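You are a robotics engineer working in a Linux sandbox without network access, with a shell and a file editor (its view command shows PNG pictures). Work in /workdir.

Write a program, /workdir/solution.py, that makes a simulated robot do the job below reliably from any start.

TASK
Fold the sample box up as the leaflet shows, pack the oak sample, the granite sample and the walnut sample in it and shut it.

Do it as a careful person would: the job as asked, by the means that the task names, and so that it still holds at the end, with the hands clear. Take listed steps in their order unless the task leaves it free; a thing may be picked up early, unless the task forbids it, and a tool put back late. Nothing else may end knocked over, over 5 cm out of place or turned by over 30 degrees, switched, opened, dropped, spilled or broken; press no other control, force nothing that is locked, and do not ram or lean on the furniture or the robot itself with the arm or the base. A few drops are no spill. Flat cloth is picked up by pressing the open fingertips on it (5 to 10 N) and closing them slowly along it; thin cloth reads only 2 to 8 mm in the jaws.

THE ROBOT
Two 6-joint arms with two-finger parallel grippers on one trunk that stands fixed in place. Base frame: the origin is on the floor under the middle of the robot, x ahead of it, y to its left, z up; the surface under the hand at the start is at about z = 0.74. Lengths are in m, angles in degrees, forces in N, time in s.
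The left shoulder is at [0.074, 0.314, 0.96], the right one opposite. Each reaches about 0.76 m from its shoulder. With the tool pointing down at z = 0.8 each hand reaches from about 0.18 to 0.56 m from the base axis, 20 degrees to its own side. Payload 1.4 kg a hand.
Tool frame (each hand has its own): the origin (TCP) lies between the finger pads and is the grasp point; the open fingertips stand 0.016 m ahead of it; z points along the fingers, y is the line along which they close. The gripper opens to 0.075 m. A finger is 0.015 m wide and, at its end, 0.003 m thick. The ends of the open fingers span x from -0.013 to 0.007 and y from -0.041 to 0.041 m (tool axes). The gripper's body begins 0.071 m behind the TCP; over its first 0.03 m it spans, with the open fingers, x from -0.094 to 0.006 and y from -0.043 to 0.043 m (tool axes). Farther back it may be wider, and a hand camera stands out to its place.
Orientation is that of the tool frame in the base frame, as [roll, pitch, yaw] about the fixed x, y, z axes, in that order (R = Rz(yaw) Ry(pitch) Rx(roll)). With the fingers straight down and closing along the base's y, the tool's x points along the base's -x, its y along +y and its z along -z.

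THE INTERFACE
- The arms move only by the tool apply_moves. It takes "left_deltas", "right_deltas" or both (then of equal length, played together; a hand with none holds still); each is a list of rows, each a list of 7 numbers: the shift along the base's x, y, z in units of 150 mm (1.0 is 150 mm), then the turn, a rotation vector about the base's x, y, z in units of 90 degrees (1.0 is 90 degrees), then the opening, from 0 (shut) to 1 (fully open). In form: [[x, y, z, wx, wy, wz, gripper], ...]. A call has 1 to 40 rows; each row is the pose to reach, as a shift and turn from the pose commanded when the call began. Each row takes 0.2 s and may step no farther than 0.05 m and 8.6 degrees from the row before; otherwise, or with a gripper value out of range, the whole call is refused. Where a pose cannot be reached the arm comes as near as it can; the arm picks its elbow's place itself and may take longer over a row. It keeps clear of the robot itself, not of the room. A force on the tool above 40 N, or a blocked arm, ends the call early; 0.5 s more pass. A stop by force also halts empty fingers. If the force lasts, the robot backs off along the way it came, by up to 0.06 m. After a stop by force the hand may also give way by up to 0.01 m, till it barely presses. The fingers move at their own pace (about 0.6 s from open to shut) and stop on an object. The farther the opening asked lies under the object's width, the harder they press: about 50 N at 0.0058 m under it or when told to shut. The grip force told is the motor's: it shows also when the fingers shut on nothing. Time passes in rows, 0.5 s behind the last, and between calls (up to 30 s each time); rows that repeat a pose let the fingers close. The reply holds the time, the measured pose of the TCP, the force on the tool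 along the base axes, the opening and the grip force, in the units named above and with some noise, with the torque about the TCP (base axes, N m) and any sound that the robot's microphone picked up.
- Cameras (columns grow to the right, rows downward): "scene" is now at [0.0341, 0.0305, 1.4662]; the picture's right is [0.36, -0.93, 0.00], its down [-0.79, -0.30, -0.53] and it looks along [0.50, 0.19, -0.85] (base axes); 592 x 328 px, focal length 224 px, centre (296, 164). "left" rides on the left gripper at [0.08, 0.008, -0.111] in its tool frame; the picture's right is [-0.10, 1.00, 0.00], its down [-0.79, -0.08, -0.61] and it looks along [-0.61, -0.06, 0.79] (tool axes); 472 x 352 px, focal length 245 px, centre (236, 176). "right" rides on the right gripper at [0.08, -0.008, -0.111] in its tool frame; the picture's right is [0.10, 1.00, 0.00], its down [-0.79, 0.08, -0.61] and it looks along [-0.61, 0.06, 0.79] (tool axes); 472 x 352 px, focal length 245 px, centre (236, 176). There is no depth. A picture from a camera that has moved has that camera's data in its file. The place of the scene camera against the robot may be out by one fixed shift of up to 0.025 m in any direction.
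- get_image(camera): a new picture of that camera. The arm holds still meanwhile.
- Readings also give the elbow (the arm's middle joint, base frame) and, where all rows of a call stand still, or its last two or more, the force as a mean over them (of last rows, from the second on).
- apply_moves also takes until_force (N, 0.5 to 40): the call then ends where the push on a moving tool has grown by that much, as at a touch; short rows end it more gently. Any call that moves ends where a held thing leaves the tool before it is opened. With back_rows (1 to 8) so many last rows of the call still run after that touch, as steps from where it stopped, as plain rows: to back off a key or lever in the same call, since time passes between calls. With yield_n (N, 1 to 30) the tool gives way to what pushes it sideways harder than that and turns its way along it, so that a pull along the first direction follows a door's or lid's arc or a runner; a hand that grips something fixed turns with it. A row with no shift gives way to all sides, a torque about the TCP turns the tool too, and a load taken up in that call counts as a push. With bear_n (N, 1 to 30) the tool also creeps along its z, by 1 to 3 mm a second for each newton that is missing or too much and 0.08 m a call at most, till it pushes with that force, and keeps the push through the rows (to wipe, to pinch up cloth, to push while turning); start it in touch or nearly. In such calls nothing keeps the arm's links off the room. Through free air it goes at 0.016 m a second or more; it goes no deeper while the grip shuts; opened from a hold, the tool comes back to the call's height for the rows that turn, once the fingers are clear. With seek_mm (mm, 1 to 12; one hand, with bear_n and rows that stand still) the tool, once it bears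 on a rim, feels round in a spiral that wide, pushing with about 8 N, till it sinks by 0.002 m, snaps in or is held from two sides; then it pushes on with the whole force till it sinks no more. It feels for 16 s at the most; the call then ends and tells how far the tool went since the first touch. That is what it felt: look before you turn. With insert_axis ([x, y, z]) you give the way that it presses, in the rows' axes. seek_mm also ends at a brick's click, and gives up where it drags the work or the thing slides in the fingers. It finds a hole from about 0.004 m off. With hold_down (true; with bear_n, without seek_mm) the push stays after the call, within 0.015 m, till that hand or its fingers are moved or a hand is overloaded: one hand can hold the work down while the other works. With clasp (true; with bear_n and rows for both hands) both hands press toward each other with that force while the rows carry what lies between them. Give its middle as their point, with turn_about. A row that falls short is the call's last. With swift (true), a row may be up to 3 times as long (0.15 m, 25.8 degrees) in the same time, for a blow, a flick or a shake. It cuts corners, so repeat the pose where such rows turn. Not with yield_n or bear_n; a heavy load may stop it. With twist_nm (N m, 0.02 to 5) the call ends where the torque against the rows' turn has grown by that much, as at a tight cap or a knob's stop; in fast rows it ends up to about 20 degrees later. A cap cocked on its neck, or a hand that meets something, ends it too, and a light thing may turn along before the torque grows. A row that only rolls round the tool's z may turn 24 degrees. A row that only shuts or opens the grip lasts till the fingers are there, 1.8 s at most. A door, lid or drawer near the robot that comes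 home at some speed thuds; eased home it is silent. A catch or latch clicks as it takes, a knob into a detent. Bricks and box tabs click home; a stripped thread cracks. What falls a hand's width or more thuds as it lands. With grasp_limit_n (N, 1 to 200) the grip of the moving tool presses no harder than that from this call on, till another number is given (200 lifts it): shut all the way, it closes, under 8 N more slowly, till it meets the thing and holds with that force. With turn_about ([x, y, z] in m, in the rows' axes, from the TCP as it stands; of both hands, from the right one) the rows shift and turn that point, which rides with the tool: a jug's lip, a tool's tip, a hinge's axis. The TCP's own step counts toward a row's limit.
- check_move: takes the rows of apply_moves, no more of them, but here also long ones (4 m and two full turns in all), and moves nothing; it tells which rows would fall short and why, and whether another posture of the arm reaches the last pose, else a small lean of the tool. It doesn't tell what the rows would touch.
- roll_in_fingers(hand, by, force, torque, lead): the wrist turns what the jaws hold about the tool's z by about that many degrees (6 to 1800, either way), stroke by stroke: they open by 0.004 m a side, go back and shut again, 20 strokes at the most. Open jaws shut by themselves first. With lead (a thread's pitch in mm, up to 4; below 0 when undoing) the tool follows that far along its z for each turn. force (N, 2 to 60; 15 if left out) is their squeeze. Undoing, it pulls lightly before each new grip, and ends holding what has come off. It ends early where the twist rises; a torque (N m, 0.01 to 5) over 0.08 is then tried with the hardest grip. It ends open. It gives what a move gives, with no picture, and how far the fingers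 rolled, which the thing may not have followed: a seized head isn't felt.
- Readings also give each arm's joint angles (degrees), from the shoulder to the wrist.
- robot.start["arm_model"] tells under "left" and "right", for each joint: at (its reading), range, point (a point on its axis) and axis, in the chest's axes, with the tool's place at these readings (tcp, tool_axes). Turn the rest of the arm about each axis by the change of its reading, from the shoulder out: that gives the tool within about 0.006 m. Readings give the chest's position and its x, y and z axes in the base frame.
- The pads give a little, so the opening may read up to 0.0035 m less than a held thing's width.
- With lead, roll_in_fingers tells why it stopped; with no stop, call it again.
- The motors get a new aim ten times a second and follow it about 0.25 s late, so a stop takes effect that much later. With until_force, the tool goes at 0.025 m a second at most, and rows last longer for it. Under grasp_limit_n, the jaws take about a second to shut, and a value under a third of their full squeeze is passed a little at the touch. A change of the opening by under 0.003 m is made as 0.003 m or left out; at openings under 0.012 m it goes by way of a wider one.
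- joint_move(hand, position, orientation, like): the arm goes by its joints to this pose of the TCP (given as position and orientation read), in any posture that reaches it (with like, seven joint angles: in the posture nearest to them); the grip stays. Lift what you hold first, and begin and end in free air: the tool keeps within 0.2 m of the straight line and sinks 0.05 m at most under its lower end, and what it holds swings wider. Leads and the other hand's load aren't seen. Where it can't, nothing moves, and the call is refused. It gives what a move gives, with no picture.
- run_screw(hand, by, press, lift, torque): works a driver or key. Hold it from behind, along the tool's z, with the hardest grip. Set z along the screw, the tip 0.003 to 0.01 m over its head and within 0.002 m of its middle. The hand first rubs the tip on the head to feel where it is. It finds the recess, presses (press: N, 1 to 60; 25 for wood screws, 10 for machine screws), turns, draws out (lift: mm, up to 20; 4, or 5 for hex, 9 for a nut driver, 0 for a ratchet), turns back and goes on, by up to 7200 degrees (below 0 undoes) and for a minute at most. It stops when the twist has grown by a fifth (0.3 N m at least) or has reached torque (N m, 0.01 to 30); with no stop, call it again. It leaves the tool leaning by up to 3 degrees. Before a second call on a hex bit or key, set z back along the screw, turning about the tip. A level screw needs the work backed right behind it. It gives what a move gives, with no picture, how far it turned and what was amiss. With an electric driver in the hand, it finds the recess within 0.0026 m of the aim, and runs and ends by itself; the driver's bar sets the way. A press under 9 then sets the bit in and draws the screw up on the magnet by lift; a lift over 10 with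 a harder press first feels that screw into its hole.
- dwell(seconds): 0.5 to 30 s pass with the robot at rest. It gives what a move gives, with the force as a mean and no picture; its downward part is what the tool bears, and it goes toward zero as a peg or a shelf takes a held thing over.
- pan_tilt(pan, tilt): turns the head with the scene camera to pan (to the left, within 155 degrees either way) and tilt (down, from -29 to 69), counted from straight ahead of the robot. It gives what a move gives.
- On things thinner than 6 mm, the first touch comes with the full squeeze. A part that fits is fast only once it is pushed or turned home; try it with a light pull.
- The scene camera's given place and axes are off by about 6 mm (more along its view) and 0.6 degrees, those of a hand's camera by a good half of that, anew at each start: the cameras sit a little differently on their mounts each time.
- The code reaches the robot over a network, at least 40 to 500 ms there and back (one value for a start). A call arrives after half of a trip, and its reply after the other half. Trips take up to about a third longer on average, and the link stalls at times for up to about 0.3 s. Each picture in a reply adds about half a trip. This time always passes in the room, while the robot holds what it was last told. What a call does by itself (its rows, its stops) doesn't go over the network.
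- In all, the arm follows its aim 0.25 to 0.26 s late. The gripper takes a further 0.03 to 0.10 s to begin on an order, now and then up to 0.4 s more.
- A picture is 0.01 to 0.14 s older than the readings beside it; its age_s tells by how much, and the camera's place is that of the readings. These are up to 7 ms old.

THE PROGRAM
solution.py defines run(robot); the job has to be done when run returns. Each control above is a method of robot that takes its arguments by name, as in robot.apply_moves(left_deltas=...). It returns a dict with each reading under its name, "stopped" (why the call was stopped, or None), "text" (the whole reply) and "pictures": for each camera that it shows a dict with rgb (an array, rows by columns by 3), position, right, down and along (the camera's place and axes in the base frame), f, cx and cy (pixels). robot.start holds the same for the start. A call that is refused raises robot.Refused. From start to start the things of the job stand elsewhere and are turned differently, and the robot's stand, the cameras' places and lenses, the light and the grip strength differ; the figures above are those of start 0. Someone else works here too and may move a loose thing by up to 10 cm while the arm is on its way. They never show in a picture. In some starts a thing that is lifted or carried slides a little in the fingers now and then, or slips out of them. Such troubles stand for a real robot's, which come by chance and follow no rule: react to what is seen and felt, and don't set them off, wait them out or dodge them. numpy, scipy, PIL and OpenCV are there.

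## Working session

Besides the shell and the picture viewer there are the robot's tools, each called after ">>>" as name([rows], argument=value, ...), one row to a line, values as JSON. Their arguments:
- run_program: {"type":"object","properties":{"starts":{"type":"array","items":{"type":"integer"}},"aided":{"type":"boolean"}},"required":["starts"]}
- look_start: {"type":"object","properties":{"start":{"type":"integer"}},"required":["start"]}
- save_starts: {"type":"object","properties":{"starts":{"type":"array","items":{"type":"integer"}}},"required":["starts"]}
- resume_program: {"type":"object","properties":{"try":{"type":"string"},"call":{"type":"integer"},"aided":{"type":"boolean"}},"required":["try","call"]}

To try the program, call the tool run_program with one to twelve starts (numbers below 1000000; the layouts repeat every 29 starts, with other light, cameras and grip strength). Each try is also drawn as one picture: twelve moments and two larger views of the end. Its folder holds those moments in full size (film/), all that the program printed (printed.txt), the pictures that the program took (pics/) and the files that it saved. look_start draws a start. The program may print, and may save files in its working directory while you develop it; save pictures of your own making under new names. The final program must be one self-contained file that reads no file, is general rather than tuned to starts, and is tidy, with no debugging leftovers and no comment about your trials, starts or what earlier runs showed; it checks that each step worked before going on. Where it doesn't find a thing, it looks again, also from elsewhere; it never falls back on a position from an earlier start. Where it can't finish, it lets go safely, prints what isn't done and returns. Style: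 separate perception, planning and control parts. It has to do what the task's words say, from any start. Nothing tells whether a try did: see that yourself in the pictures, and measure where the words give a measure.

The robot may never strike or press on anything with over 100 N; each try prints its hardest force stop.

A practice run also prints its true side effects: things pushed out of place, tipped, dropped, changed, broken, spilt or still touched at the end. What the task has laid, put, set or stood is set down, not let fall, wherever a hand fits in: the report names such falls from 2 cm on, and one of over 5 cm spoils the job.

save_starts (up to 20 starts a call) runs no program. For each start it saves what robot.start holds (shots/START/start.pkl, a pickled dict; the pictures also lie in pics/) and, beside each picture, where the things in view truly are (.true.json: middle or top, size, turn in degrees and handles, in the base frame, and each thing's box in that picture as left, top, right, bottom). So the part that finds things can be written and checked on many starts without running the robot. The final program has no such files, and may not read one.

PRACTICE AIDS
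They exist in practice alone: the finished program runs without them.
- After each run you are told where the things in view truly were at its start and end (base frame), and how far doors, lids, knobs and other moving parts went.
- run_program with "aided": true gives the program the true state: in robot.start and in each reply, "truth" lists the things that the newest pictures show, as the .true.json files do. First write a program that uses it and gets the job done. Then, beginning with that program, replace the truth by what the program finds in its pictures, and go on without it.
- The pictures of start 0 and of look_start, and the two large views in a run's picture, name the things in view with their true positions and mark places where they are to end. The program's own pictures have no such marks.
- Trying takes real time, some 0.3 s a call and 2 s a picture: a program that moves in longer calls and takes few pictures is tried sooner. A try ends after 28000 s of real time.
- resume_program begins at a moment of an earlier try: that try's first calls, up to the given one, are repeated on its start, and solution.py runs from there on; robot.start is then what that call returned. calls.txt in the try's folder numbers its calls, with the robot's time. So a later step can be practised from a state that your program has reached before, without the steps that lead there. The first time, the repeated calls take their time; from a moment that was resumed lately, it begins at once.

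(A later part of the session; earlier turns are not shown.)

```bash
cd /workdir; cat prog/p5_ctl.py; cat dbg.py
```

```text
# ---------------------------------------------------------------------------------------------
# Control
# ---------------------------------------------------------------------------------------------

STIFFNESS = np.array([80, 80, 80, 11, 11, 10])
FRICTION_LAG = np.radians([0.3, 0.7, 0.5, 0.4, 0.55, 0.45])
Row = namedtuple('Row', 'command aim q way')


class Halted(Trouble):
    """A move has ended early."""


class Arm:
    """Turns aims into commands that allow for the arm's offsets, softness and friction."""

    def __init__(self, name, start):
        self.name = name
        chest = from_axes(start['chest position'], start['chest axes'])
        self.nominal = self.chain = Chain(start['arm_model'][name], chest)
        self.mount, self.bias, self.squeeze, self.adrift = None, np.zeros(6), HARDEST, False
        self.read(start)
        self.last = Row(self.told, Aim(self.T, self.width), self.q, np.zeros(6))

    def read(self, reply):
        def reading(name):
            return np.array(reply[f'{self.name}_{name}'])

        R = Rotation.from_euler('xyz', reading('orientation'), degrees=True).as_matrix()
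        self.told = pose(reading('position'), R)
        self.load = np.r_[reading('ft_force'), reading('wrist_torque')]
        self.width = 1000 * float(reading('gripper_width'))
        self.q = self.nominal.solve(self.told, np.radians(reading('joint angles'))[JOINTS])[0]
        self.T, self.J, self.joints = self.chain.forward(self.q)

    def correct(self, offsets):
        self.chain, self.mount = self.nominal.corrected(offsets), nudge(offsets[12:])
        self.T, self.J, self.joints = self.chain.forward(self.q)
        aim = self.last.aim._replace(T=self.chain.forward(self.last.q)[0])
        self.last = self.last._replace(aim=aim)

    def lose_track(self, stopped):
        """Starts anew from the readings, after a move that has not gone as commanded."""
        sprung = self.nominal.forward(self.q - self.J.T @ self.load / STIFFNESS)[0]
        self.last = Row(self.told if stopped else sprung, Aim(self.T, self.last.aim.width), self.q,
                        self.last.way)
        self.adrift = True

    def regain_track(self):
        """At rest in free air, tells the true command from how far the tool is off its aim."""
        wanted, command = self.nominal.forward(self.last.q)[0], self.last.command
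        R = self.told[:3, :3] @ wanted[:3, :3].T @ command[:3, :3]
        command = pose(command[:3, 3] + self.told[:3, 3] - wanted[:3, 3], R)
        self.last, self.adrift = self.last._replace(command=command), False

    def rows_to(self, before, aim, q):
        way = np.clip(before.way + 3 * (q - before.q) / FRICTION_LAG, -1, 1)
        bend = self.chain.forward(q)[1].T @ np.r_[aim.force, aim.torque] / STIFFNESS
        joints = q + self.bias + way * FRICTION_LAG + bend
        command = self.nominal.forward(np.clip(joints, *(self.chain.range + [0.005, -0.005]).T))[0]
        count = int(np.ceil(max(1, *np.divide(apart(command, before.command), (48, 8.4)))))
        return [Row(blend(before.command, command, (k + 1) / count), aim, q, way) for k in range(count)]

    def straight_rows(self, aims, step):
        rows = [self.last]
        for aim in aims:
            start = rows[-1].aim
            sizes = (*apart(aim.T, start.T), np.linalg.norm(aim.force - start.force))
            count = int(np.ceil(max(1, *np.divide(sizes, (step, min(7, 0.4 * step + 2), 6))) - 1e-6))
            for s in np.arange(1, count + 1) / count:
                between = Aim(blend(start.T, aim.T, s),
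                              *(a + s * (b - a) for a, b in zip(start[1:], aim[1:])))
                q, reached = self.chain.solve(between.T, rows[-1].q, 0.02)
                if not reached:
                    raise Halted(f'the {self.name} hand cannot follow its path')
                rows += self.rows_to(rows[-1], between, q)
        return rows[1:]

    def swing_rows(self, aim):
        start = self.last.q
        goal, reached = self.chain.search(aim.T, start, 0.02)
        if not reached:
            raise Halted(f'the {self.name} hand cannot get there')
        count = int(max(1, np.abs(goal - start).max() / 0.1, apart(aim.T, self.last.aim.T)[0] / 40))
        rows = [self.last]
        for q in np.linspace(start, goal, count + 1)[1:]:
            rows += self.rows_to(rows[-1], Aim(self.chain.forward(q)[0], aim.width), q)
        return rows[1:]

    def deltas(self, rows):
        sent = self.last.command
        return [[*((row.command - sent)[:3, 3] / 0.15).tolist(),
                 *(unspin(row.command[:3, :3] @ sent[:3, :3].T) / (np.pi / 2)).tolist(),
                 float(np.clip(row.aim.width / OPEN, 0, 1))] for row in rows]

    def reach(self, plans):
        return first_within_reach(self.chain, self.last.q, plans)


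class Rig:
    """The robot's two arms, its cameras and its microphone."""

    def __init__(self, robot):
        self.robot = robot
        self.arms = self.left, self.right = Arm('left', robot.start), Arm('right', robot.start)
        self.greys, self.head_error, self.sounds = {}, None, ''

    def call(self, control, **arguments):
        try:
            reply = getattr(self.robot, control)(**arguments)
        except self.robot.Refused as refusal:
            raise Halted(str(refusal)) from None
        if 'left_position' in reply:
            for arm in self.arms:
                arm.read(reply)
        self.sounds += ''.join(line for line in reply['text'].splitlines() if 'heard' in line)
        return reply

    def picture(self, arm=None):
        """A picture from the camera on an arm, or from the one on the head."""
        camera = arm.name if arm else 'scene'
        picture = Picture(self.call('get_image', camera=camera)['pictures'][camera],
                          self.greys.get(camera))
        self.greys[camera] = picture.grey
        if arm:
            picture.q, picture.mount = arm.q, inverse(arm.told) @ picture.T
            picture.T = arm.T @ picture.mount @ (np.eye(4) if arm.mount is None else arm.mount)
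        elif self.head_error is None:
            picture.spread = np.array([15] * 3 + [0.5] * 3)
        else:
            picture.correct(self.head_error)
        for other in self.arms:
            hulls = hand_hulls(other.T, other.width)
            for hull in hulls + ([] if other is arm else link_hulls(other.T, other.joints)):
                picture.cover(picture.free, hull, 0, 8 if other.mount is None else 3)
        return picture

    def play(self, rows, hold=1, squeeze=HARDEST):
        """Plays rows for one arm or both, and holds the last one."""
        count = max(map(len, rows.values())) + hold
        rows = {arm: own + own[-1:] * (count - len(own)) for arm, own in rows.items()}
        for first in range(0, count, 40):
            part = {arm: own[first:first + 40] for arm, own in rows.items()}
            arguments = {f'{arm.name}_deltas': arm.deltas(own) for arm, own in part.items()}
            if any(arm.squeeze != squeeze for arm in part):
                arguments['grasp_limit_n'] = squeeze
            reply = self.call('apply_moves', **arguments)
            for arm, own in part.items():
                arm.last, arm.squeeze = own[-1], squeeze
            short = [arm for arm in part if f'{arm.name} hand out of reach' in reply['text']]
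            for arm in self.arms if reply['stopped'] else short:
                arm.lose_track(reply['stopped'])
            if reply['stopped'] or short:
                raise Halted(reply['stopped'] or 'a hand has fallen short')

    def move(self, paths, step=25, hold=1, squeeze=HARDEST):
        self.play({arm: arm.straight_rows(aims, step) for arm, aims in paths.items()}, hold, squeeze)

    def perform(self, arm, plan):
        for stroke in plan:
            if stroke.aims:
                self.move({arm: stroke.aims}, *stroke[1:])

    def swing(self, arm, aim):
        arm.bias = np.zeros(6)
        self.play({arm: arm.swing_rows(aim)}, 1 + 2 * arm.adrift)
        if arm.adrift:
            arm.regain_track()
            self.move({arm: [aim]})

    def settle(self, arm):
        """Takes out what the arm, at rest in free air, is still off its aim."""
        arm.bias = arm.bias + arm.last.q - arm.q
        self.move({arm: [arm.last.aim]})

    def rise(self, arm, height):
        over = aloft(arm.chain, arm.last.q, arm.last.aim, height)
        if apart(over.T, arm.last.aim.T)[0] > 5:
            self.move({arm: [over]}, 40, 0)

    def travel(self, arm, aim, height):
        """Takes the hand to an aim, passing everything with its tips so high over the table."""
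        self.rise(arm, height)
        over = aloft(arm.chain, arm.last.q, aim, height)
        self.swing(arm, over)
        if apart(over.T, aim.T)[0] > 0.5:
            self.move({arm: [aim]}, 30)

    def park(self, arm, height):
        if apart(arm.last.aim.T, PARK[arm.name])[0] > 20:
            self.travel(arm, Aim(PARK[arm.name], arm.last.aim.width), height)

    def back_off(self, arm):
        """Opens the jaws a little and draws the hand back along its fingers."""
        T, width = arm.last.aim.T, min(arm.width + 12, OPEN)
        self.move({arm: [Aim(T, width)]}, hold=3)
        self.move({arm: [Aim(up(T @ shift(z=-40), 15), width)]}, 12)




# ===== practice layer (not part of the final program) =====
import pickle, sys, types, time, traceback
np.set_printoptions(precision=1, suppress=True, linewidth=200)
TRUE={'front':'front wall','top':'wall top','inner':'inner wall','back':'back wall','lid':'lid','tuck':'lid flap',**{(k,s):f"{'left' if s>0 else 'right'} {n}" for s in (1,-1) for k,n in (('side','side'),('front ear','front ear'),('back ear','back ear'),('wing','lid wing'))}}
SHORT={k:(k[:2].upper() if isinstance(k,str) else ''.join(w[0] for w in k[0].split()).upper()+'+-'[k[1]<0]) for k in NAMES}
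D=dict(n=0,truth={},step=0,gauge=np.zeros(2),shown={});FILM=[];STATES={};JOB=[None];LOG=open('log.txt','w');T0=time.time()
class Late(Exception): pass
LIMIT=[3000,700];RETRY=False
def say(*a,loud=False):
    print(f"[{D['n']}]",*a,file=LOG,flush=True)
    if loud: print(f"[{D['n']}]",*a)
def wrapped(owner,name):
    def deco(f):
        old=owner[name] if isinstance(owner,dict) else getattr(owner,name)
        g=lambda *a,**k:f(old,*a,**k)
        if isinstance(owner,dict): owner[name]=g
        else: setattr(owner,name,g)
    return deco
class Saver(pickle.Pickler):
    def persistent_id(s,o):
        if o is JOB[0].rig.robot: return 'robot'
        if isinstance(o,type) and globals().get(o.__name__) is o and o.__module__ in (__name__,'collections'): return o.__name__
def checkpoint():
    import io
    b=io.BytesIO();Saver(b).dump(JOB[0]);STATES[D['n']]=(b.getvalue(),copy.deepcopy(D))
def flush():
    pickle.dump(STATES,open('states.pkl','wb'));pickle.dump(FILM,open('film.pkl','wb'))
@wrapped(Rig,'call')
def _(old,s,control,**k):
    D['n']+=1
    if time.time()-T0>LIMIT[0] or time.time()-D.get('t',time.time())>LIMIT[1]: raise Late()
    try: r=old(s,control,**k)
    except Halted as e: say('REFUSED',e,loud=True);raise
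    ex=[l for l in r['text'].split('\n') if l and not l.startswith(('left_','right_','chest','head pan','clock','stops so far','left joints','right joints'))]
    if ex and control=='apply_moves': say('says:',' | '.join(ex)[:260],loud=bool(r['stopped']) or 'heard' in r['text'] or 'reach' in r['text'])
    if r.get('truth') and control=='get_image': D['truth'].update({t['name']:t for t in r['truth']})
    if control=='get_image': FILM.append(dict(n=D['n'],cam=k['camera'],raw=r['pictures'][k['camera']],truth=r.get('truth')))
    return r
@wrapped(Rig,'picture')
def _(old,s,arm=None):
    p=old(s,arm);b=JOB[0].box
    FILM[-1].update(T=p.T.copy(),grey=p.grey,hands=[(a.T,a.width/1000,a.joints) for a in s.arms],box=(b.pose,dict(b.angles)),q=getattr(p,'q',None),mount=getattr(p,'mount',None),gauge=D['gauge'],step=D['step'])
    return p
def place(arm):
    B=JOB[0].box.pose
    if B is None: return ''
    return f"{arm.name[0]} tip {np.round(apply(inverse(B)@arm.T,[0,0,.016])*1000).astype(int)} err {np.round(B[:3,:3].T@(arm.T-arm.last.aim.T)[:3,3]*1000).astype(int)} {np.degrees(B[:3,:3].T@unspin(arm.T[:3,:3]@arm.last.aim.T[:3,:3].T)).round().astype(int)} F {np.round(B[:3,:3].T@arm.load[:3]).astype(int)} w{arm.width:.0f}/{arm.last.aim.width:.0f}"
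def truths():
    out=''
    for k,n in TRUE.items():
        t=D['truth'].get('sample box '+n)
        if t and abs(t['now']-D['shown'].get(k,0))>1.4: D['shown'][k]=t['now'];out+=f" {SHORT[k]}={t['now']:.0f}"
    return out
PEEK=[]
@wrapped(Rig,'perform')
def _(old,s,arm,plan):
    for st in plan:
        old(s,arm,[st])
        if st.aims:
            if D['step'] in PEEK: s.picture()
            say('   ',place(arm),truths() if D['step'] in PEEK else '')
def versus(box):
    t=D['truth'].get('sample box');out=f"at {box.pose[0,3]:.3f} {box.pose[1,3]:.3f} {heading(box.pose[:,0]):.0f}"
    if t:
        c=apply(frame(box,'floor'),[0,0,.0015])
        out+=f" off {(c[:2]-t['centre'][:2]-D['gauge'])*1000} {wrap(2*(heading(box.pose[:,0])-t['yaw']-90))/2:.1f} t{t['tilt']}"
    for k,n in TRUE.items():
        e=box.angles.get(k,0)+(box.angles.get('floor',0) if k=='back' else 0);t=D['truth'].get('sample box '+n)
        if t and (abs(t['now']-e)>4 or abs(t['now']-D['shown'].get(k,0))>2): D['shown'][k]=t['now'];out+=f" {SHORT[k]} {e:.0f}/{t['now']:.0f}"
        elif not t and abs(e-D['shown'].get(k,0))>2: D['shown'][k]=e;out+=f" {SHORT[k]} {e:.0f}"
    return out
@wrapped(globals(),'track_box')
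def _(old,pictures,box,unsure={},reach=120):
    t=time.time();f=old(pictures,box,unsure,reach);FILM[-1].setdefault('tracks',[]).append(dict(count=len(pictures),box=tuple(box),unsure=unsure,reach=reach,got=tuple(f.box)))
    say(f'  track {f.found} {f.share:.2f} {time.time()-t:.1f}s');return f
@wrapped(globals(),'refit_box')
def _(old,pictures,box,slack,*a,**k):
    f=old(pictures,box,slack,*a,**k)
    if slack==2: say(f'  hover {f.found} {f.share:.2f} {offset(inverse(box.pose)@f.box.pose)[[0,1,5]]}')
    return f
@wrapped(globals(),'calibrate_arm')
def _(old,*a):
    r=old(*a);say('calibration',len(a[1]),r and r[0],loud=r is None);return r
@wrapped(Job,'look')
def _(old,s,*a,**k):
    old(s,*a,**k);say('look',versus(s.box));checkpoint()
@wrapped(Job,'search')
def _(old,s,*a,**k):
    r=old(s,*a,**k);say('search',versus(s.box),loud=D['step']>0);return r
@wrapped(Pinch,'__init__')
def _(old,s,*a):
    old(s,*a);say(f'pinch {s.name} {s.start:.0f}->{s.top:.0f} anchor {s.anchor:.0f}')
@wrapped(Job,'get_ready')
def _(old,s):
    old(s);t=D['truth'].get('sample box')
    if t: D['gauge']=s.box.pose[:2,3]-t['centre'][:2]
    say('bench',np.round(np.array(s.bench)*1000),'gauge',D['gauge']*1000,'head',s.rig.head_error[0]*1000)
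def noted(step):
    def f():
        try: return step()
        except Trouble as e:
            say('TROUBLE',e,[f'{x.name}:{x.lineno}' for x in traceback.extract_tb(e.__traceback__) if x.name not in ('_','<lambda>','f')][:6],loud=True);raise
    return f
STOP=99;EXTRA=None
def run(robot):
    if robot.start['clock']>0:
        import io
        n,states=pickle.load(open('/workdir/resume.pkl','rb'));STATES.update({k:v for k,v in states.items() if k<=n});blob,d=states[n];D.update(d);D['t']=time.time()
        class Loader(pickle.Unpickler):
            def persistent_load(s,i): return robot if i=='robot' else globals()[i]
        job=JOB[0]=Loader(io.BytesIO(blob)).load()
    else: job=JOB[0]=Job(Rig(robot))
    steps=job.steps();marks=[]
    try:
        while D['step']<min(len(steps),STOP):
            D['t']=time.time();checkpoint();say('STEP',D['step'],steps[D['step']][0],f'{time.time()-T0:.0f}s');marks.append(f"{D['step']}@{D['n']}")
            f=noted(steps[D['step']][1]);job.attempt(f) if RETRY else f();D['step']+=1
        checkpoint()
        D['t']=time.time()
        if EXTRA: EXTRA(job)
        job.withdraw();say('DONE',loud=True)
    except Trouble as e: say('GAVE UP in',D['step'],e,loud=True)
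    except Late: say('LATE in',D['step'],loud=True)
    finally: flush();print(' '.join(marks),f'{time.time()-T0:.0f}s')
```

```bash
cd /workdir; cat prog/p6_job.py; cat exp/s3.py; cat exp/s4.py
```

```text
# ---------------------------------------------------------------------------------------------
# The job. Each step begins with what is known of the box, and looks at what it has done.
# ---------------------------------------------------------------------------------------------

ROLLED = {'front': 90, 'top': 90, 'inner': 90, ('side', 1): 91, ('side', -1): 91,
          ('front ear', 1): 90, ('front ear', -1): 90}


def sprung_back(top):
    """The angle at which a crease comes to rest after it has been bent to top."""
    return top * ramp(top, [90, 120, 160], [0.45, 0.52, 0.56])


class Job:
    def __init__(self, rig):
        self.rig, self.left, self.right = rig, rig.left, rig.right
        self.box, self.bench, self.holding = Box(None, {}), None, False

    def steps(self):
        return [('finding the blank', self.get_ready),
                ('folding up the far side', self.fold_far_side),
                ('folding up the near side', self.fold_near_side),
                ('folding in the front ears', lambda: self.fold_ears('front ear')),
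                ('rolling over the front wall', self.roll_front_wall),
                ('locking the front wall', self.lock_front_wall),
                ('folding in the back ears', lambda: self.fold_ears('back ear')),
                ('folding up the back wall', self.fold_back_wall),
                ('folding the wings and the tuck flap', self.fold_lid_flaps),
                ('setting the box out for packing', self.set_out)]

    # --- keeping track of the box ---

    def angle(self, name):
        return self.box.angles.get(name, 0)

    def headroom(self):
        """How high over the table the fingertips pass everything."""
        if self.box.pose is None:
            return 150
        return max(100, 45 + 1000 * (np.concatenate(corners(self.box))[:, 2].max() - TABLE))

    def park(self, *arms):
        for arm in arms:
            self.rig.park(arm, self.headroom())

    def search(self, unsure={}):
        """Looks all over the table for the box, with the head."""
        self.let_go()
        self.park(*self.rig.arms)
        for pan, tilt in HEAD_VIEWS:
            self.rig.call('pan_tilt', pan=pan, tilt=tilt)
            picture = self.rig.picture()
            fit = track_box([picture], find_box(picture, self.box.angles, unsure), unsure, 12)
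            if convincing(fit) and (self.bench or find_bench(picture)):
                self.box = fit.box
                return picture
        raise Trouble('the box is nowhere to be seen')

    def view(self, arm, point, bearing):
        plan = arm.reach(survey_views(arm.chain, point, bearing))
        self.rig.travel(arm, plan[0].aims[0], self.headroom())
        return self.rig.picture(arm)

    def look(self, unsure={}, u=0, other=None):
        """Looks at the box, about the point u of its middle line, and measures the unsure angles.

        other is a second guess: changed angles and their unsure ranges.
        """
        for _ in range(2):
            point, yaw = apply(self.box.pose, [u / 1000, 0, 0]), heading(self.box.pose[:, 0])
            pictures = [self.view(self.right, point, yaw + by) for by in (90, 0)]
            fits = [track_box(pictures, bent(self.box, angles), ranges)
                    for angles, ranges in [({}, unsure)] + [other] * bool(other)]
            fit = max(fits, key=lambda f: f.found * f.share)
            if convincing(fit):
                self.box = fit.box
                return
            self.search(unsure)
        raise Trouble('the box does not look as it should')

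    def approach(self, arm, planner):
        """Brings the hand to the start of a plan, and makes sure that the box is still there."""
        sure = False
        for _ in range(4):
            self.rig.travel(arm, arm.reach(planner(self.box))[0].aims[0], self.headroom())
            self.rig.settle(arm)
            fit = refit_box([self.rig.picture(arm)], self.box, 2, (6, 4, 3, 2))
            if fit.share > 0.4 and apart(fit.box.pose, self.box.pose)[0] < 6:
                return arm.reach(planner(Box(fit.box.pose, self.box.angles)))
            if sure:
                return arm.reach(planner(self.box))
            before = self.box.pose
            if arm is self.left:
                self.park(arm)
            self.look()
            sure = apart(before, self.box.pose)[0] < 6
        raise Trouble('the box keeps moving')

    def work(self, planner):
        """Carries out a plan with the right hand, and tells whether it went to its end."""
        plan = self.approach(self.right, planner)
        try:
            self.rig.perform(self.right, plan)
        except Halted:
            self.rig.back_off(self.right)
            return False
        return True

    # --- getting ready ---

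    def calibrate(self, arm, point, slack):
        pictures = []
        for view in CALIBRATION_VIEWS[arm.name]:
            for plan in calibration_views(arm.chain, point, view):
                if arm.chain.follows([plan[0].aims[0].T], arm.last.q):
                    self.rig.swing(arm, plan[0].aims[0])
                    pictures.append(self.rig.picture(arm))
                    break
        self.park(arm)
        return calibrate_arm(arm.nominal, pictures, self.box, slack)

    def get_ready(self):
        """Finds the blank and the bench, and calibrates the right arm and the head on the blank."""
        self.search()
        before = self.box.pose
        result = self.calibrate(self.right, before[:3, 3], 20)
        picture = self.search()
        if result is None or apart(before, self.box.pose)[0] > 8:
            raise Trouble('the right hand sees the blank unclearly')
        offsets, self.box = result
        self.right.correct(offsets)
        self.rig.head_error = picture.error(fit_camera(picture, self.box, 40).cameras[0])
        picture.correct(self.rig.head_error)
        self.bench = find_bench(picture)
        if self.bench is None:
            raise Trouble('the edges of the table are not seen')

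    def calibrate_left(self):
        self.park(self.right)
        result = self.calibrate(self.left, apply(self.box.pose, [0.13, 0, 0]), 0.7)
        before = self.box.pose
        self.look()
        if result is None or apart(before, self.box.pose)[0] > 5:
            raise Trouble('the left hand sees the box unclearly')
        self.left.correct(result[0])

    # --- placing and holding the box ---

    def place_for_folding(self):
        """The lid is to point left, and the inner wall to overhang the table's right edge."""
        goal = on_table(max(0.39, self.bench.front + 0.11),
                        min(self.bench.right + 0.145, self.bench.shirt - 0.33), 90)
        for _ in range(4):
            distance, angle = apart(self.box.pose, goal)
            if distance < 22 and angle < 7:
                return
            self.let_go()
            if self.work(lambda box: slide_plans(box, goal)):
                self.box = Box(goal, self.box.angles)
            self.look()
        raise Trouble('the box does not slide to its place')

    def hold_lid(self):
        if self.left.mount is None:
            self.calibrate_left()
        if not self.holding:
            plan = self.approach(self.left, lambda box: hold_plans(self.left.chain, box))
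            self.holding = True
            self.rig.perform(self.left, plan)

    def let_go(self):
        if self.holding:
            self.holding = False
            self.rig.move({self.left: [lifted(self.left.last.aim, h) for h in (0, 30)]}, 15)
            self.park(self.left)

    # --- folding ---

    def fold_flap(self, name, top, enough, middle, flip, u):
        """Overbends a flap, pass by pass, till it stays up far enough.

        middle is the place along its crease, flip the camera's side and u where to look.
        """
        for count in range(9):
            start = self.angle(name)
            if start >= enough:
                return
            pinch = Pinch(name, start, top, count % 3 if start < 9 else 0)
            self.work(lambda box: pinch.plans(box, middle, flip))
            unsure = {name: (pinch.start - 6, max(start, sprung_back(pinch.top)) + 25)}
            if pinch.top > 90:
                unsure.update({ear: (-45, 10) for ear in NAMES if PANELS[ear].parent == name})
            self.look(unsure, u)
            if start > enough - 12:
                top += 2
        if self.angle(name) < enough - 4:
            raise Trouble('a flap does not stay up')

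    def fold_far_side(self):
        self.fold_flap(('side', -1), 157, 84, 0, -1, 0)

    def fold_near_side(self):
        self.place_for_folding()
        self.fold_flap(('side', 1), 157, 84, 0, 1, 0)

    def fold_ears(self, kind):
        self.place_for_folding()
        self.hold_lid()
        for name in (kind, 1), (kind, -1):
            for top in (158, 162, 166, 170):
                start = self.angle(name)
                if start < 76:
                    self.work(lambda box: ear_plans(self.right.chain, box, name, top))
                    self.look({name: (start - 10, 115), ('side', name[1]): (75, 100)},
                              40 if kind == 'back ear' else -40)
            if self.angle(name) < 76:
                raise Trouble('an ear does not stay in')

    def roll_front_wall(self):
        self.place_for_folding()
        self.hold_lid()
        self.rig.sounds = ''
        self.work(roll_plans)
        self.box = bent(self.box, ROLLED)
        self.look()

    def lock_front_wall(self):
        self.hold_lid()
        for aside in (0, 0, 40, -40):
            if 'click' not in self.rig.sounds:
                self.work(seat_plans)
            if 'click' not in self.rig.sounds:
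                self.work(lambda box: click_plans(box, aside))
        self.look()
        if 'click' not in self.rig.sounds:
            raise Trouble('the tabs do not click home')

    def fold_back_wall(self):
        """Leaves the lid flat on the table, with the tray tipped up on the creased back wall."""
        self.let_go()
        for top in (92, 92, 96):
            if self.angle('floor') > 28:
                return
            self.work(lambda box: back_wall_plans(box, top))
            self.box = bent(self.box, {'floor': 40, 'back': 0})
            self.look({'floor': (0, 60)}, 110, ({'floor': 0, 'back': 40}, {'back': (0, 60)}))
        if self.angle('floor') <= 28:
            raise Trouble('the back wall does not stay up')

    def fold_lid_flaps(self):
        for s in (1, -1):
            self.fold_flap(('wing', s), 166, 90, 208, s, 200)
        self.fold_flap('tuck', 120, 55, 30, 1, 240)

    def set_out(self):
        """Sets the tray on its floor where both hands reach it."""
        goal = on_table(max(0.35, self.bench.front + 0.07), min(self.bench.shirt - 0.12, -0.16), 90)
        for _ in range(4):
            distance, angle = apart(self.box.pose, goal)
            if distance < 22 and angle < 8 and self.angle('floor') < 4:
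                return
            opening = self.angle('floor') + self.angle('back')
            if self.work(lambda box: carry_plans(box, goal)):
                self.box = Box(goal, self.box.angles)
            self.box = bent(self.box, {'floor': 0, 'back': opening})
            self.look({'back': (20, 60)}, 40, ({'floor': opening, 'back': 0}, {'floor': (20, 60)}))
        raise Trouble('the box does not stand where it should')

    # --- trouble ---

    def withdraw(self):
        """Lets go of everything and takes the hands away."""
        self.let_go()
        self.park(*self.rig.arms)

    def attempt(self, step):
        """Does a step. After trouble it clears the view, looks anew and tries again."""
        for left in (2, 1, 0):
            try:
                return step()
            except Trouble:
                if not left:
                    raise
                self.withdraw()
                if self.bench:
                    self.look()


def run(robot):
    job = Job(Rig(robot))
    steps = job.steps()
    try:
        while steps:
            job.attempt(steps[0][1])
            del steps[0]
    except Trouble as trouble:
        print(f'Stopped because {trouble}. Not done: ' + ', '.join(what for what, _ in steps) + '.')
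    try:
        job.withdraw()
    except Trouble as trouble:
        print(f'The hands are not parked, because {trouble}.')
import itertools
def wrap(a): return (a+180)%360-180
def bearing(arm,p): return np.degrees(np.arctan2(*(p[:2]-arm.chain.point[0][:2])[::-1]))
def within(arm,T,slack=0):
    """quick test: is the wrist inside the arm's sphere"""
    w=apply(T,[-.044,0,-.24])-arm.chain.point[0]
    return np.hypot(np.hypot(*w[:2])-.02,w[2]-.041)<.512-slack
HAND=np.array([(x,y,z) for x,ys,z in ((97,(-29,29),-114),(111,(-29,29),-132),(12,(-55,55),-87),(-94,(-55,55),-87)) for y in ys])/1000
def grasps(arm,S):
    az=bearing(arm,S[:3,3]);y0=yaw_of(S)+90;y0+=180*(abs(wrap(az-y0))>90);side=np.sign(wrap(az-y0));out=[]
    for b,p,l,off in itertools.product((0,8,15,22,30),(0,10,20,27,34,40,45),(0,5,10),(0,10,20)):
        G=pose(S[:3,3])@turn(Z,y0)@shift(-off,0,2+25*np.sin(np.radians(l))/np.cos(np.radians(b))+7*np.sin(np.radians(p)))@att(side*b,side*l,p)
        if within(arm,aim(G).T,.004) and apply(G,HAND)[:,2].min()>TABLE+(.034 if b<20 else .02):
            out.append((b/8+(abs(p-20)/20)**2+(l/6)**2+(off/14)**2,G,(b,p,l,off)))
    return sorted(out,key=lambda o:o[0])
def pick(g,arm,S):
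    for cost,G,how in grasps(arm,S):
        over=pose(.025*unit((arm.chain.point[0]-G[:3,3])*[1,1,0]))@up(G,60)
        if feasible(arm,[aim(over),aim(up(G,25)),aim(G)]): break
    else: raise Trouble('no grasp')
    print(arm.name,how)
    g.swing({arm:aim(up(over,60),75)});g.move({arm:[aim(over,75),aim(up(G,28),75)]});g.settle(arm);g.image(arm.name)
    g.move({arm:[aim(G,75)]},step=8,hold=2);g.image(arm.name);g.log('down',arm)
    g.move({arm:[aim(G,x) for x in (70,65,60,55,50,45,40,0)]},hold=3,grasp_limit_n=200);g.image(arm.name);g.log('shut',arm)
    g.move({arm:[aim(up(G,15),0),aim(over,0)]},step=12);g.image(arm.name);g.log('up',arm);arm.bias=np.zeros(6)
    return how
def drops(arm,B,v,how):
    b,p0,l0,off=how;out=[]
    for yaw,p,l,u in itertools.product((0,180),(0,10,20,25,30,35),(-10,-5,0,5,10),(-12,0,12,24)):
        G=B@shift(u,v,3)@turn(Z,yaw)@shift(-off,0,2+25*np.sin(np.radians(l0))+7*np.sin(np.radians(p0)))@att(0,l,p)
        P=apply(inverse(B)@G,HAND)*1000
        if within(arm,aim(G).T,.004) and (P[:,2]>np.where(P[:,0]>70,(P[:,0]-76)*.87+6,np.where(P[:,0]>-90,55,10))).all():
            out.append((((p-p0)/12)**2+(l/6)**2+((u-12)/15)**2,G,(yaw,p,l,u)))
    return sorted(out,key=lambda o:o[0])
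def put(g,arm,B,v,how):
    for cost,G,w in drops(arm,B,v,how):
        over=pose(.02*unit((arm.chain.point[0]-G[:3,3])*[1,1,0]))@up(G,120)
        if feasible(arm,[aim(over),aim(up(G,60)),aim(G)]): break
    else: raise Trouble('no drop')
    print(arm.name,w)
    A=arm.aim.T;g.move({arm:[Aim(pose(.03*unit((arm.chain.point[0]-A[:3,3])*[1,1,0]))@up(A,60))]})
    g.swing({arm:aim(over,0)});g.move({arm:[aim(up(G,65),0)]});g.settle(arm);g.image(arm.name);g.log('over',arm)
    g.move({arm:[aim(up(G,15),0)]},step=10)
    g.move({arm:[aim(G,0),aim(G,0,F=-4*Z)]},step=5,hold=2,grasp_limit_n=20);g.image(arm.name);g.log('set',arm)
    g.move({arm:[aim(G,0),aim(G,58)]},hold=4,grasp_limit_n=200)
    g.move({arm:[aim(up(G,60),58),aim(over,58)]},step=15);g.image(arm.name);arm.bias=np.zeros(6)
def true_sample(g,name):
    t=g.truth[name+' sample'];return g.note['gauge']@pose([*t['centre'][:2],t['foot_top_z'][0]])@turn(Z,t['yaw'])
def lid_point(b,l,rho,v=0,off=0): return apply(frame(np.eye(4),{'back':b,'lid':l},'lid'),np.array([125.4+rho,v,-off])/1000)
def pointing(p,az,e,flip): return pose(p)@turn(Z,az)@turn(Y,e-90)@turn(Z,90*flip)@DOWN
def shut(g,B,b0):
    L,R=g.L,g.R;f=np.interp;az=yaw_of(B)-168;u=B[:3,0]
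    H=lambda x,z,lean:hand(B,x,0,z,-90,lean,0)
    stop=H(-82,42,35)
    g.swing({R:aim(up(stop@shift(0,0,-30),40),0)});g.move({R:[aim(stop@shift(0,0,-12),0),aim(stop,0)]},step=10);g.log('stop',R)
    def P(b,l,off=3,N=1.4,rho=None):
        n=frame(B,{'back':b,'lid':l},'lid')[:3,2]
        return aim(pointing(apply(B,lid_point(b,l,rho or f(b+l,[40,110],[120,100]),0,off)),az,f(b+l,[40,90,160],[20,25,48]),1),0,F=N*n)
    under=P(b0,0,22,0)
    g.swing({L:Aim(up(under.T@shift(0,0,-70),30),0)});g.move({L:[Aim(under.T@shift(0,0,-50),0),under]});g.log('under',L)
    way=[P(b,(b-b0)/4,N=(b-b0)/30) for b in np.linspace(b0,82,10)]+[P(f(l,[50,68],[82,88]),l,N=f(l,[50,68],[1.4,2.5])) for l in range(13,69,5)]
    g.move({L:way},step=10,hold=2);state(g,peek=1);g.log('push',L)
    g.move({R:[aim(H(-108,45,35),0),aim(H(-108,56,14),0)]},step=10);state(g,('scene','right'),peek=1);g.log('ready',R)
    for xs in ((-98,-92,-86),(-82,-78,-74),(-71,-68,-65)):
        g.move({R:[aim(H(x,56,14),0,F=f(x,[-94,-84,-66],[0,4,6])*(u+.4*Z)) for x in xs],L:[P(88,68,N=f(x,[-94,-84],[2.5,5])) for x in xs]},step=10,hold=2);state(g,peek=1);g.log('tuck',R,L)
    g.image('right')
    g.move({L:[P(90,l,N=8) for l in (72,75,78,81)],R:[aim(H(-65,56,14),0,F=6*(u+.4*Z))]},step=10,hold=2);state(g,('scene','right'),peek=1);g.log('in',R,L)
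    g.move({R:[aim(H(-80,58,14),0),aim(H(-105,75,20),0)]},step=10);state(g,('scene','right'),peek=1);g.log('away',L)
    g.move({L:[P(90,l,N=10) for l in (84,87,90)]+[P(90,90,N=14)]},step=10,hold=3);state(g,peek=1);g.log('home',L)
    g.move({L:[P(90,90,N=0),P(90,90,40,0)]},step=10);state(g,peek=1);g.log('free')
    park(g,L,R);g.wait(30);state(g,peek=1);g.log('later')
```

>>> run_program(starts=[2,17], aided=true)

```text
start 2: the program ran to its end; ended at 461 s after 225 calls; force stops 0; side effects: none; picture: runs/067_start2/film.png
truly, at the start (base frame, m): sample box middle [0.454, -0.297, 0.741], turned -126.0 degrees; oak sample middle [0.657, 0.135, 0.758], turned -178.0 degrees; sample box inside top [0.456, -0.298, 0.743], turned -126.0 degrees; granite sample middle [0.661, 0.029, 0.758], turned -178.0 degrees; walnut sample middle [0.665, -0.077, 0.758], turned -178.0 degrees; orange work t-shirt middle [0.437, 0.073, 0.751], its own corners (two of the hem, then the upper outer ends) [[0.392, 0.23, 0.749], [0.484, 0.23, 0.75], [0.537, 0.128, 0.75], [0.336, 0.128, 0.75]], the middle of its top edge [0.437, 0.256, 0.742], 28% lying open; sample box inner wall middle [0.328, -0.204, 0.741], turned to -0.0 degrees (shut 90.0, open 0.0); sample box wall top middle [0.35, -0.22, 0.741], turned to -0.0 degrees (shut 90.0, open 0.0); sample box front wall middle [0.373, -0.236, 0.741], turned to -0.0 degrees (shut 90.0, open 0.0); sample box right front ear middle [0.297, -0.337, 0.741], turned to -0.0 degrees (shut 90.0, open 0.0); sample box left front ear middle [0.447, -0.134, 0.741], turned to -0.0 degrees (shut 90.0, open 0.0); sample box right side middle [0.379, -0.398, 0.741], turned to 0.0 degrees (shut 90.0, open 0.0);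 sample box left side middle [0.529, -0.195, 0.741], turned to 0.0 degrees (shut 90.0, open 0.0); sample box back wall middle [0.536, -0.357, 0.741], turned to -0.0 degrees (shut 90.0, open 0.0); sample box right back ear middle [0.461, -0.458, 0.741], turned to 0.0 degrees (shut 90.0, open 0.0); sample box left back ear middle [0.61, -0.255, 0.741], turned to 0.0 degrees (shut 90.0, open 0.0)
truly, at the end (base frame, m): sample box middle [0.386, -0.422, 0.742], turned 0.0 degrees; oak sample middle [0.657, 0.135, 0.758], turned -178.0 degrees; sample box inside top [0.386, -0.42, 0.743], turned 0.0 degrees; granite sample middle [0.661, 0.029, 0.758], turned -178.0 degrees; walnut sample middle [0.665, -0.077, 0.758], turned -178.0 degrees; sample box back wall middle [0.385, -0.321, 0.742], turned to 0.0 degrees (shut 90.0, open 0.0); sample box right back ear middle [0.494, -0.321, 0.765], turned to -9.2 degrees (shut 90.0, open 0.0); sample box right side middle [0.49, -0.422, 0.766], turned to 84.1 degrees (shut 90.0, open 0.0); sample box lid middle [0.385, -0.225, 0.742], turned to -0.0 degrees (shut 90.0, open 0.0); sample box left back ear middle [0.259, -0.322, 0.742], turned to 0.1 degrees (shut 90.0, open 0.0); sample box left side middle [0.259, -0.423, 0.742], turned to 0.1 degrees (shut 90.0, open 0.0); sample box left lid wing middle [0.269, -0.222, 0.742], turned to 0.0 degrees (shut 90.0, open 0.0); sample box right lid wing middle [0.501, -0.221, 0.742], turned to 0.0 degrees (shut 90.0, open 0.0); sample box front wall middle [0.386, -0.523, 0.742], turned to 0.1 degrees (shut 90.0, open 0.0); sample box right front ear middle [0.495, -0.524, 0.765], turned to -9.1 degrees (shut 90.0, open 0.0); sample box lid flap middle [0.385, -0.133, 0.742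], turned to 0.0 degrees (shut 90.0, open 0.0)
truly, parts that move: sample box inner wall turns from 90 (shut) to 0 (open) degrees: -0 at the start, -0 to -0 on the way, -0 at the end; sample box wall top turns from 90 (shut) to 0 (open) degrees: -0 at the start, -0 to -0 on the way, -0 at the end; sample box front wall turns from 90 (shut) to 0 (open) degrees: -0 at the start, -0 to 0.1 on the way, 0.1 at the end; sample box right front ear turns from 90 (shut) to 0 (open) degrees: -0 at the start, -27.2 to 0.1 on the way, -9.1 at the end; sample box left front ear turns from 90 (shut) to 0 (open) degrees: -0 at the start, -0 to 0.1 on the way, 0.1 at the end; sample box right side turns from 90 (shut) to 0 (open) degrees: 0 at the start, 0 to 148.4 on the way, 84.1 at the end; sample box left side turns from 90 (shut) to 0 (open) degrees: 0 at the start, -0.1 to 0.1 on the way, 0.1 at the end; sample box back wall turns from 90 (shut) to 0 (open) degrees: -0 at the start, -0 to 0.1 on the way, 0 at the end
[113] says: right hand out of reach, approached as far as the arm can: row 12 (row 12: the arm would meet the robot's body; short by 0.003 m and 1.0 degrees)
[126] says: right hand out of reach, approached as far as the arm can: row 12 (row 12: the arm would meet the robot's body; short by 0.009 m and 2.0 degrees)
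[139] says: right hand out of reach, approached as far as the arm can: row 12 (row 12: the arm would meet the robot's body; short by 0.012 m and 2.0 degrees)
[152] says: right hand out of reach, approached as far as the arm can: row 12 (row 12: the arm would meet the robot's body; short by 0.005 m and 1.0 degrees)
[165] says: right hand out of reach, approached as far as the arm can: row 12 (row 12: the arm would meet the robot's body; short by 0.005 m and 1.0 degrees)
[178] says: right hand out of reach, approached as far as the arm can: row 12 (row 12: the arm would meet the robot's body; short by 0.007 m and 1.0 degrees)
[191] says: right hand out of reach, approached as far as the arm can: row 13 (row 13: the arm would meet the robot's body; short by 0.018 m and 4.0 degrees)
[204] says: right hand out of reach, approached as far as the arm can: row 12 (row 12: the arm would meet the robot's body; short by 0.004 m and 1.0 degrees)
[217] says: right hand out of reach, approached as far as the arm can: row 12 (row 12: the arm would meet the robot's body; short by 0.01 m and 2.0 degrees)
[225] TROUBLE a flap does not stay up ['fold_near_side:1405', 'fold_flap:1398']
[225] GAVE UP in 2 a flap does not stay up
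0@0 1@27 2@93 686s

start 17: the program ran to its end; ended at 150 s after 75 calls; force stops 1, the hardest at 40 N; side effects: sample box is still touched; sample box right side is still touched; picture: runs/067_start17/film.png
truly, at the start (base frame, m): sample box middle [0.45, -0.129, 0.741], turned -120.0 degrees; oak sample middle [0.626, 0.289, 0.758], turned 178.0 degrees; sample box inside top [0.452, -0.13, 0.743], turned -120.0 degrees; granite sample middle [0.622, 0.183, 0.758], turned 178.0 degrees; walnut sample middle [0.619, 0.077, 0.758], turned 178.0 degrees; sample box wall top middle [0.339, -0.064, 0.741], turned to -0.0 degrees (shut 90.0, open 0.0); sample box front wall middle [0.363, -0.078, 0.741], turned to -0.0 degrees (shut 90.0, open 0.0); sample box inner wall middle [0.315, -0.05, 0.741], turned to -0.0 degrees (shut 90.0, open 0.0); sample box right front ear middle [0.298, -0.186, 0.741], turned to -0.0 degrees (shut 90.0, open 0.0); sample box right side middle [0.387, -0.238, 0.741], turned to 0.0 degrees (shut 90.0, open 0.0); sample box left front ear middle [0.426, 0.031, 0.741], turned to -0.0 degrees (shut 90.0, open 0.0); orange work t-shirt middle [0.437, 0.223, 0.751], its own corners (two of the hem, then the upper outer ends) [[0.391, 0.38, 0.749], [0.483, 0.38, 0.75], [0.537, 0.278, 0.75], [0.336, 0.278, 0.75]], the middle of its top edge [0.437, 0.406, 0.742], 28% lying open; sample box left side middle [0.514, -0.02, 0.741], turned to 0.0 degrees (shut 90.0, open 0.0); sample box back wall middle [0.538, -0.18, 0.741], turned to -0.0 degrees (shut 90.0, open 0.0); sample box right back ear middle [0.474, -0.289, 0.741], turned to 0.0 degrees (shut 90.0, open 0.0); sample box left back ear middle [0.601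, -0.071, 0.741], turned to 0.0 degrees (shut 90.0, open 0.0)
truly, at the end (base frame, m): sample box middle [0.475, -0.11, 0.741], turned -120.0 degrees; oak sample middle [0.626, 0.289, 0.758], turned 178.0 degrees; sample box inside top [0.476, -0.111, 0.743], turned -120.0 degrees; granite sample middle [0.622, 0.183, 0.758], turned 178.0 degrees; walnut sample middle [0.619, 0.077, 0.758], turned 178.0 degrees; sample box right side middle [0.43, -0.187, 0.763], turned to 118.9 degrees (shut 90.0, open 0.0); sample box right front ear middle [0.341, -0.137, 0.763], turned to -2.1 degrees (shut 90.0, open 0.0); sample box right back ear middle [0.516, -0.239, 0.763], turned to -2.3 degrees (shut 90.0, open 0.0); sample box front wall middle [0.387, -0.059, 0.742], turned to 0.0 degrees (shut 90.0, open 0.0); sample box back wall middle [0.562, -0.161, 0.742], turned to 0.0 degrees (shut 90.0, open 0.0); sample box wall top middle [0.363, -0.045, 0.742], turned to -0.0 degrees (shut 90.0, open 0.0); sample box inner wall middle [0.339, -0.031, 0.742], turned to -0.0 degrees (shut 90.0, open 0.0); sample box left side middle [0.538, -0.001, 0.742], turned to 0.0 degrees (shut 90.0, open 0.0); sample box right lid wing middle [0.59, -0.31, 0.742], turned to 0.0 degrees (shut 90.0, open 0.0); sample box lid middle [0.645, -0.209, 0.742], turned to -0.0 degrees (shut 90.0, open 0.0); sample box left front ear middle [0.449, 0.051, 0.742], turned to 0.1 degrees (shut 90.0, open 0.0)
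truly, parts that move: sample box wall top turns from 90 (shut) to 0 (open) degrees: -0 at the start, -0 to -0 on the way, -0 at the end; sample box front wall turns from 90 (shut) to 0 (open) degrees: -0 at the start, -0 to 0.1 on the way, 0 at the end; sample box inner wall turns from 90 (shut) to 0 (open) degrees: -0 at the start, -0 to -0 on the way, -0 at the end; sample box right front ear turns from 90 (shut) to 0 (open) degrees: -0 at the start, -2.1 to -0 on the way, -2.1 at the end; sample box right side turns from 90 (shut) to 0 (open) degrees: 0 at the start, 0 to 133.7 on the way, 118.9 at the end; sample box left front ear turns from 90 (shut) to 0 (open) degrees: -0 at the start, -0 to 0.1 on the way, 0.1 at the end; sample box left side turns from 90 (shut) to 0 (open) degrees: 0 at the start, 0 to 0 on the way, 0 at the end; sample box back wall turns from 90 (shut) to 0 (open) degrees: -0 at the start, -0 to -0 on the way, 0 at the end
[74] says: stopped in row 23 (right hand): the force on the tool passed its limit at 40 N (the readings are from after the stop); the commanded pose is now the measured one
[75] TROUBLE the right hand cannot follow its path ['fold_far_side:1401', 'fold_flap:1390', 'work:1306', 'back_off:1199', 'move:1159', 'straight_rows:1077']
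[75] GAVE UP in 1 the right hand cannot follow its path
0@0 1@27 324s
```

```bash
cd /workdir; ls runs | tail -3; cat runs/067_start2/log.txt | cut -c1-200
```

```text
066_start5
067_start17
067_start2
[0] STEP 0 finding the blank 0s
[4]   track 285 0.95 0.1s
[4] search at 0.461 -0.316 -36 off [  7.4 -18.8] -0.3 t0
[25] calibration 10 [-0.2 -0.4  0.7 -2.5 -1.   1.9  0.  -1.2  2.3  0.   0.  -0.1  1.2 -3.6 -3.2  0.2 -0.1 -0.4]
[27]   track 285 0.95 0.1s
[27] search at 0.461 -0.316 -36 off [  7.4 -18.8] -0.3 t0
[27] bench [ 254. -566.  -82.] gauge [7.5 2.5] head [ 3.1 21.6  3.3]
[27] STEP 1 folding up the far side 45s
[27] pinch ('side', -1) 0->50 anchor 18
[31]   hover 95 0.99 [-0.5 -0.7 -0.1]
[32]     r tip [  -5 -124    0] err [-5 -2 -2] [-1  0  0] F [ 0  2 27] w75/75 
[33]     r tip [  -3 -120    0] err [-2 -2 -1] [-1  1  0] F [-1 -6 25] w67/55 
[34]     r tip [  -2 -112   16] err [-1 -2 -4] [-1  0  0] F [ 1 -5 21] w51/49 
[35]     r tip [   1 -123   69] err [ 1 -3  0] [-1  0  0] F [ 0  1 -2] w75/75 
[40]   track 440 0.93 0.3s
[40] look at 0.464 -0.294 -37 off [ 0.5 -0.4] 0.4 t0 S- 18/19
[40] pinch ('side', -1) 18->69 anchor 23
[44]   hover 92 0.96 [-0.5 -2.  -0.1]
[45]     r tip [  -1 -119    2] err [ 0 -1 -1] [-1  0  0] F [-1  0 28] w75/75 
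[46]     r tip [   0 -114    2] err [ 0  2 -1] [0 1 0] F [ 0 -6 25] w70/58 
[47]     r tip [   1 -103   16] err [ 1  2 -4] [-1 -1  0] F [-2 -7 22] w50/46 
[48]     r tip [   2 -115   65] err [3 1 0] [0 0 0] F [ 0  0 -2] w75/75 
[53]   track 434 0.93 0.3s
[53] look at 0.472 -0.284 -37 off [ 0.4 -1. ] 0.1 t0 S- 30/31
[53] pinch ('side', -1) 30->132 anchor 28
[57]   hover 90 0.94 [-0.8 -1.1 -0.1]
[58]     r tip [  -3 -115    1] err [-2 -3 -2] [-1  0  0] F [-1  0 27] w75/75 
[59]     r tip [  -2 -110    1] err [-1  1 -2] [0 1 0] F [-1 -6 27] w68/59 
[60]     r tip [ -2 -87  12] err [-1  7 -5] [ 1  0 -1] F [ 0 -5 23] w35/35 
[61]     r tip [ -2 -81   7] err [-1  1 -2] [ 1  0 -1] F [ 0 -6 22] w18/18 
[62]     r tip [   0 -109   71] err [ 1  1 -2] [0 0 0] F [ 1  1 -2] w75/75 
[67]   track 445 0.94 0.5s
[67] look at 0.472 -0.285 -37 off [ 0.7 -1.1] 0.2 t0 S- 71/71
[67] pinch ('side', -1) 71->157 anchor 54
[71]   hover 88 0.95 [-0.6 -1.8 -0.2]
[72]     r tip [ -6 -92   1] err [-5 -5 -2] [-1  1  0] F [ 0  1 26] w75/75 
[73]     r tip [ -4 -81   1] err [-3  4 -2] [1 1 0] F [-2 -6 25] w59/59 
[74]     r tip [ -3 -65  11] err [-3 -6  1] [-2  0  0] F [-2 -7 22] w23/22 
[75]     r tip [ -1 -90  62] err [-1 -3  1] [0 0 0] F [ 2  2 -2] w75/75 
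[80]   track 448 0.93 0.5s
[80] look at 0.473 -0.284 -37 off [ 0.7 -1.3] -0.0 t0 S- 81/80 FE- -6/-5 BE- -7/-6
[80] pinch ('side', -1) 81->157 anchor 62
[84]   hover 95 0.97 [-1.  -2.2 -0.1]
[85]     r tip [ -4 -83   2] err [-3 -4 -1] [-1  1  0] F [-2  1 27] w75/75 
[86]     r tip [ -4 -74   1] err [-3  3 -2] [1 1 0] F [ 1 -5 25] w61/59 
[87]     r tip [ -3 -58  12] err [-2 -5  0] [-1  0  0] F [-1 -7 21] w27/26 
[88]     r tip [ -1 -79  59] err [1 0 1] [0 0 0] F [ 4  2 -2] w73/75 
[93]   track 460 0.92 0.4s
[93] look at 0.474 -0.283 -37 off [ 1.1 -0.9] -0.0 t0 S- 86/84 FE- -10/-9 BE- -11/-9
[93] STEP 2 folding up the near side 359s
[97]   hover 123 0.90 [-0.9 -1.2 -0.1]
[98]     r tip [  28 -104   26] err [-1  0  1] [0 0 0] F [3 1 1] w30/30 
[99]     r tip [  28 -104   25] err [-1  1  0] [0 0 0] F [1 0 3] w2/0 
[101]     r tip [ 79 -72  25] err [-1  2 -1] [0 0 0] F [ 4  2 -2] w2/0 
[102]     r tip [ 76 -72  22] err [-4  2 -3] [0 1 0] F [-1 -2 -1] w30/30 
[103]     r tip [ 81 -68  83] err [-3  3 -2] [0 1 0] F [ 0 -2 -3] w30/30 
[108]   track 359 0.77 0.2s
[108] look at 0.388 -0.420 90 off [-2.8 -0.5] -0.3 t0
[108] pinch ('side', 1) 0->50 anchor 18
[112]   hover 75 0.85 [ 0.3 -0.3  0.2]
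[113] says: right hand out of reach, approached as far as the arm can: row 12 (row 12: the arm would meet the robot's body; short by 0.003 m and 1.0 degrees)
[121]   track 355 0.77 0.3s
[121] look at 0.388 -0.419 90 off [-2.   0.2] -0.1 t0
[121] pinch ('side', 1) 0->50 anchor 18
[125]   hover 94 0.90 [-0.6  0.5 -0. ]
[126] says: right hand out of reach, approached as far as the arm can: row 12 (row 12: the arm would meet the robot's body; short by 0.009 m and 2.0 degrees)
[134]   track 363 0.78 0.3s
[134] look at 0.388 -0.420 90 off [-2.5 -0.8] -0.2 t0
[134] pinch ('side', 1) 0->50 anchor 18
[138]   hover 89 0.83 [ 0.6 -0.4  0.4]
[139] says: right hand out of reach, approached as far as the arm can: row 12 (row 12: the arm would meet the robot's body; short by 0.012 m and 2.0 degrees)
[147]   track 357 0.77 0.3s
[147] look at 0.389 -0.421 90 off [-2.8 -1.1] -0.2 t0
[147] pinch ('side', 1) 0->50 anchor 18
[151]   hover 88 0.86 [ 0.6 -0.3  0.4]
[152] says: right hand out of reach, approached as far as the arm can: row 12 (row 12: the arm would meet the robot's body; short by 0.005 m and 1.0 degrees)
[160]   track 357 0.77 0.3s
[160] look at 0.390 -0.421 90 off [-3. -1.] 0.1 t0
[160] pinch ('side', 1) 0->50 anchor 18
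[164]   hover 88 0.86 [ 0.5 -0.3  0.4]
[165] says: right hand out of reach, approached as far as the arm can: row 12 (row 12: the arm would meet the robot's body; short by 0.005 m and 1.0 degrees)
[173]   track 358 0.77 0.3s
[173] look at 0.391 -0.421 90 off [-2.7 -1.2] 0.1 t0
[173] pinch ('side', 1) 0->50 anchor 18
[177]   hover 91 0.86 [ 0.4 -0.1  0.3]
[178] says: right hand out of reach, approached as far as the arm can: row 12 (row 12: the arm would meet the robot's body; short by 0.007 m and 1.0 degrees)
[186]   track 350 0.76 0.3s
[186] look at 0.391 -0.420 90 off [-2.4 -0.6] 0.2 t0
[186] pinch ('side', 1) 0->50 anchor 18
[190]   hover 88 0.85 [ 0.3 -0.   0.3]
[191] says: right hand out of reach, approached as far as the arm can: row 13 (row 13: the arm would meet the robot's body; short by 0.018 m and 4.0 degrees)
[199]   track 364 0.79 0.3s
[199] look at 0.391 -0.420 90 off [-2.4 -0.2] 0.2 t0
[199] pinch ('side', 1) 0->50 anchor 18
[203]   hover 95 0.90 [-0.8  0.4  0. ]
[204] says: right hand out of reach, approached as far as the arm can: row 12 (row 12: the arm would meet the robot's body; short by 0.004 m and 1.0 degrees)
[212]   track 364 0.78 0.3s
[212] look at 0.391 -0.420 90 off [-2.9 -0.3] 0.1 t0
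[212] pinch ('side', 1) 0->50 anchor 18
[216]   hover 95 0.87 [-0.5  0.4 -0. ]
[217] says: right hand out of reach, approached as far as the arm can: row 12 (row 12: the arm would meet the robot's body; short by 0.01 m and 2.0 degrees)
[225]   track 356 0.77 0.3s
[225] look at 0.390 -0.420 90 off [-3.4 -0.8] -0.0 t0
[225] TROUBLE a flap does not stay up ['fold_near_side:1405', 'fold_flap:1398']
[225] GAVE UP in 2 a flap does not stay up
```

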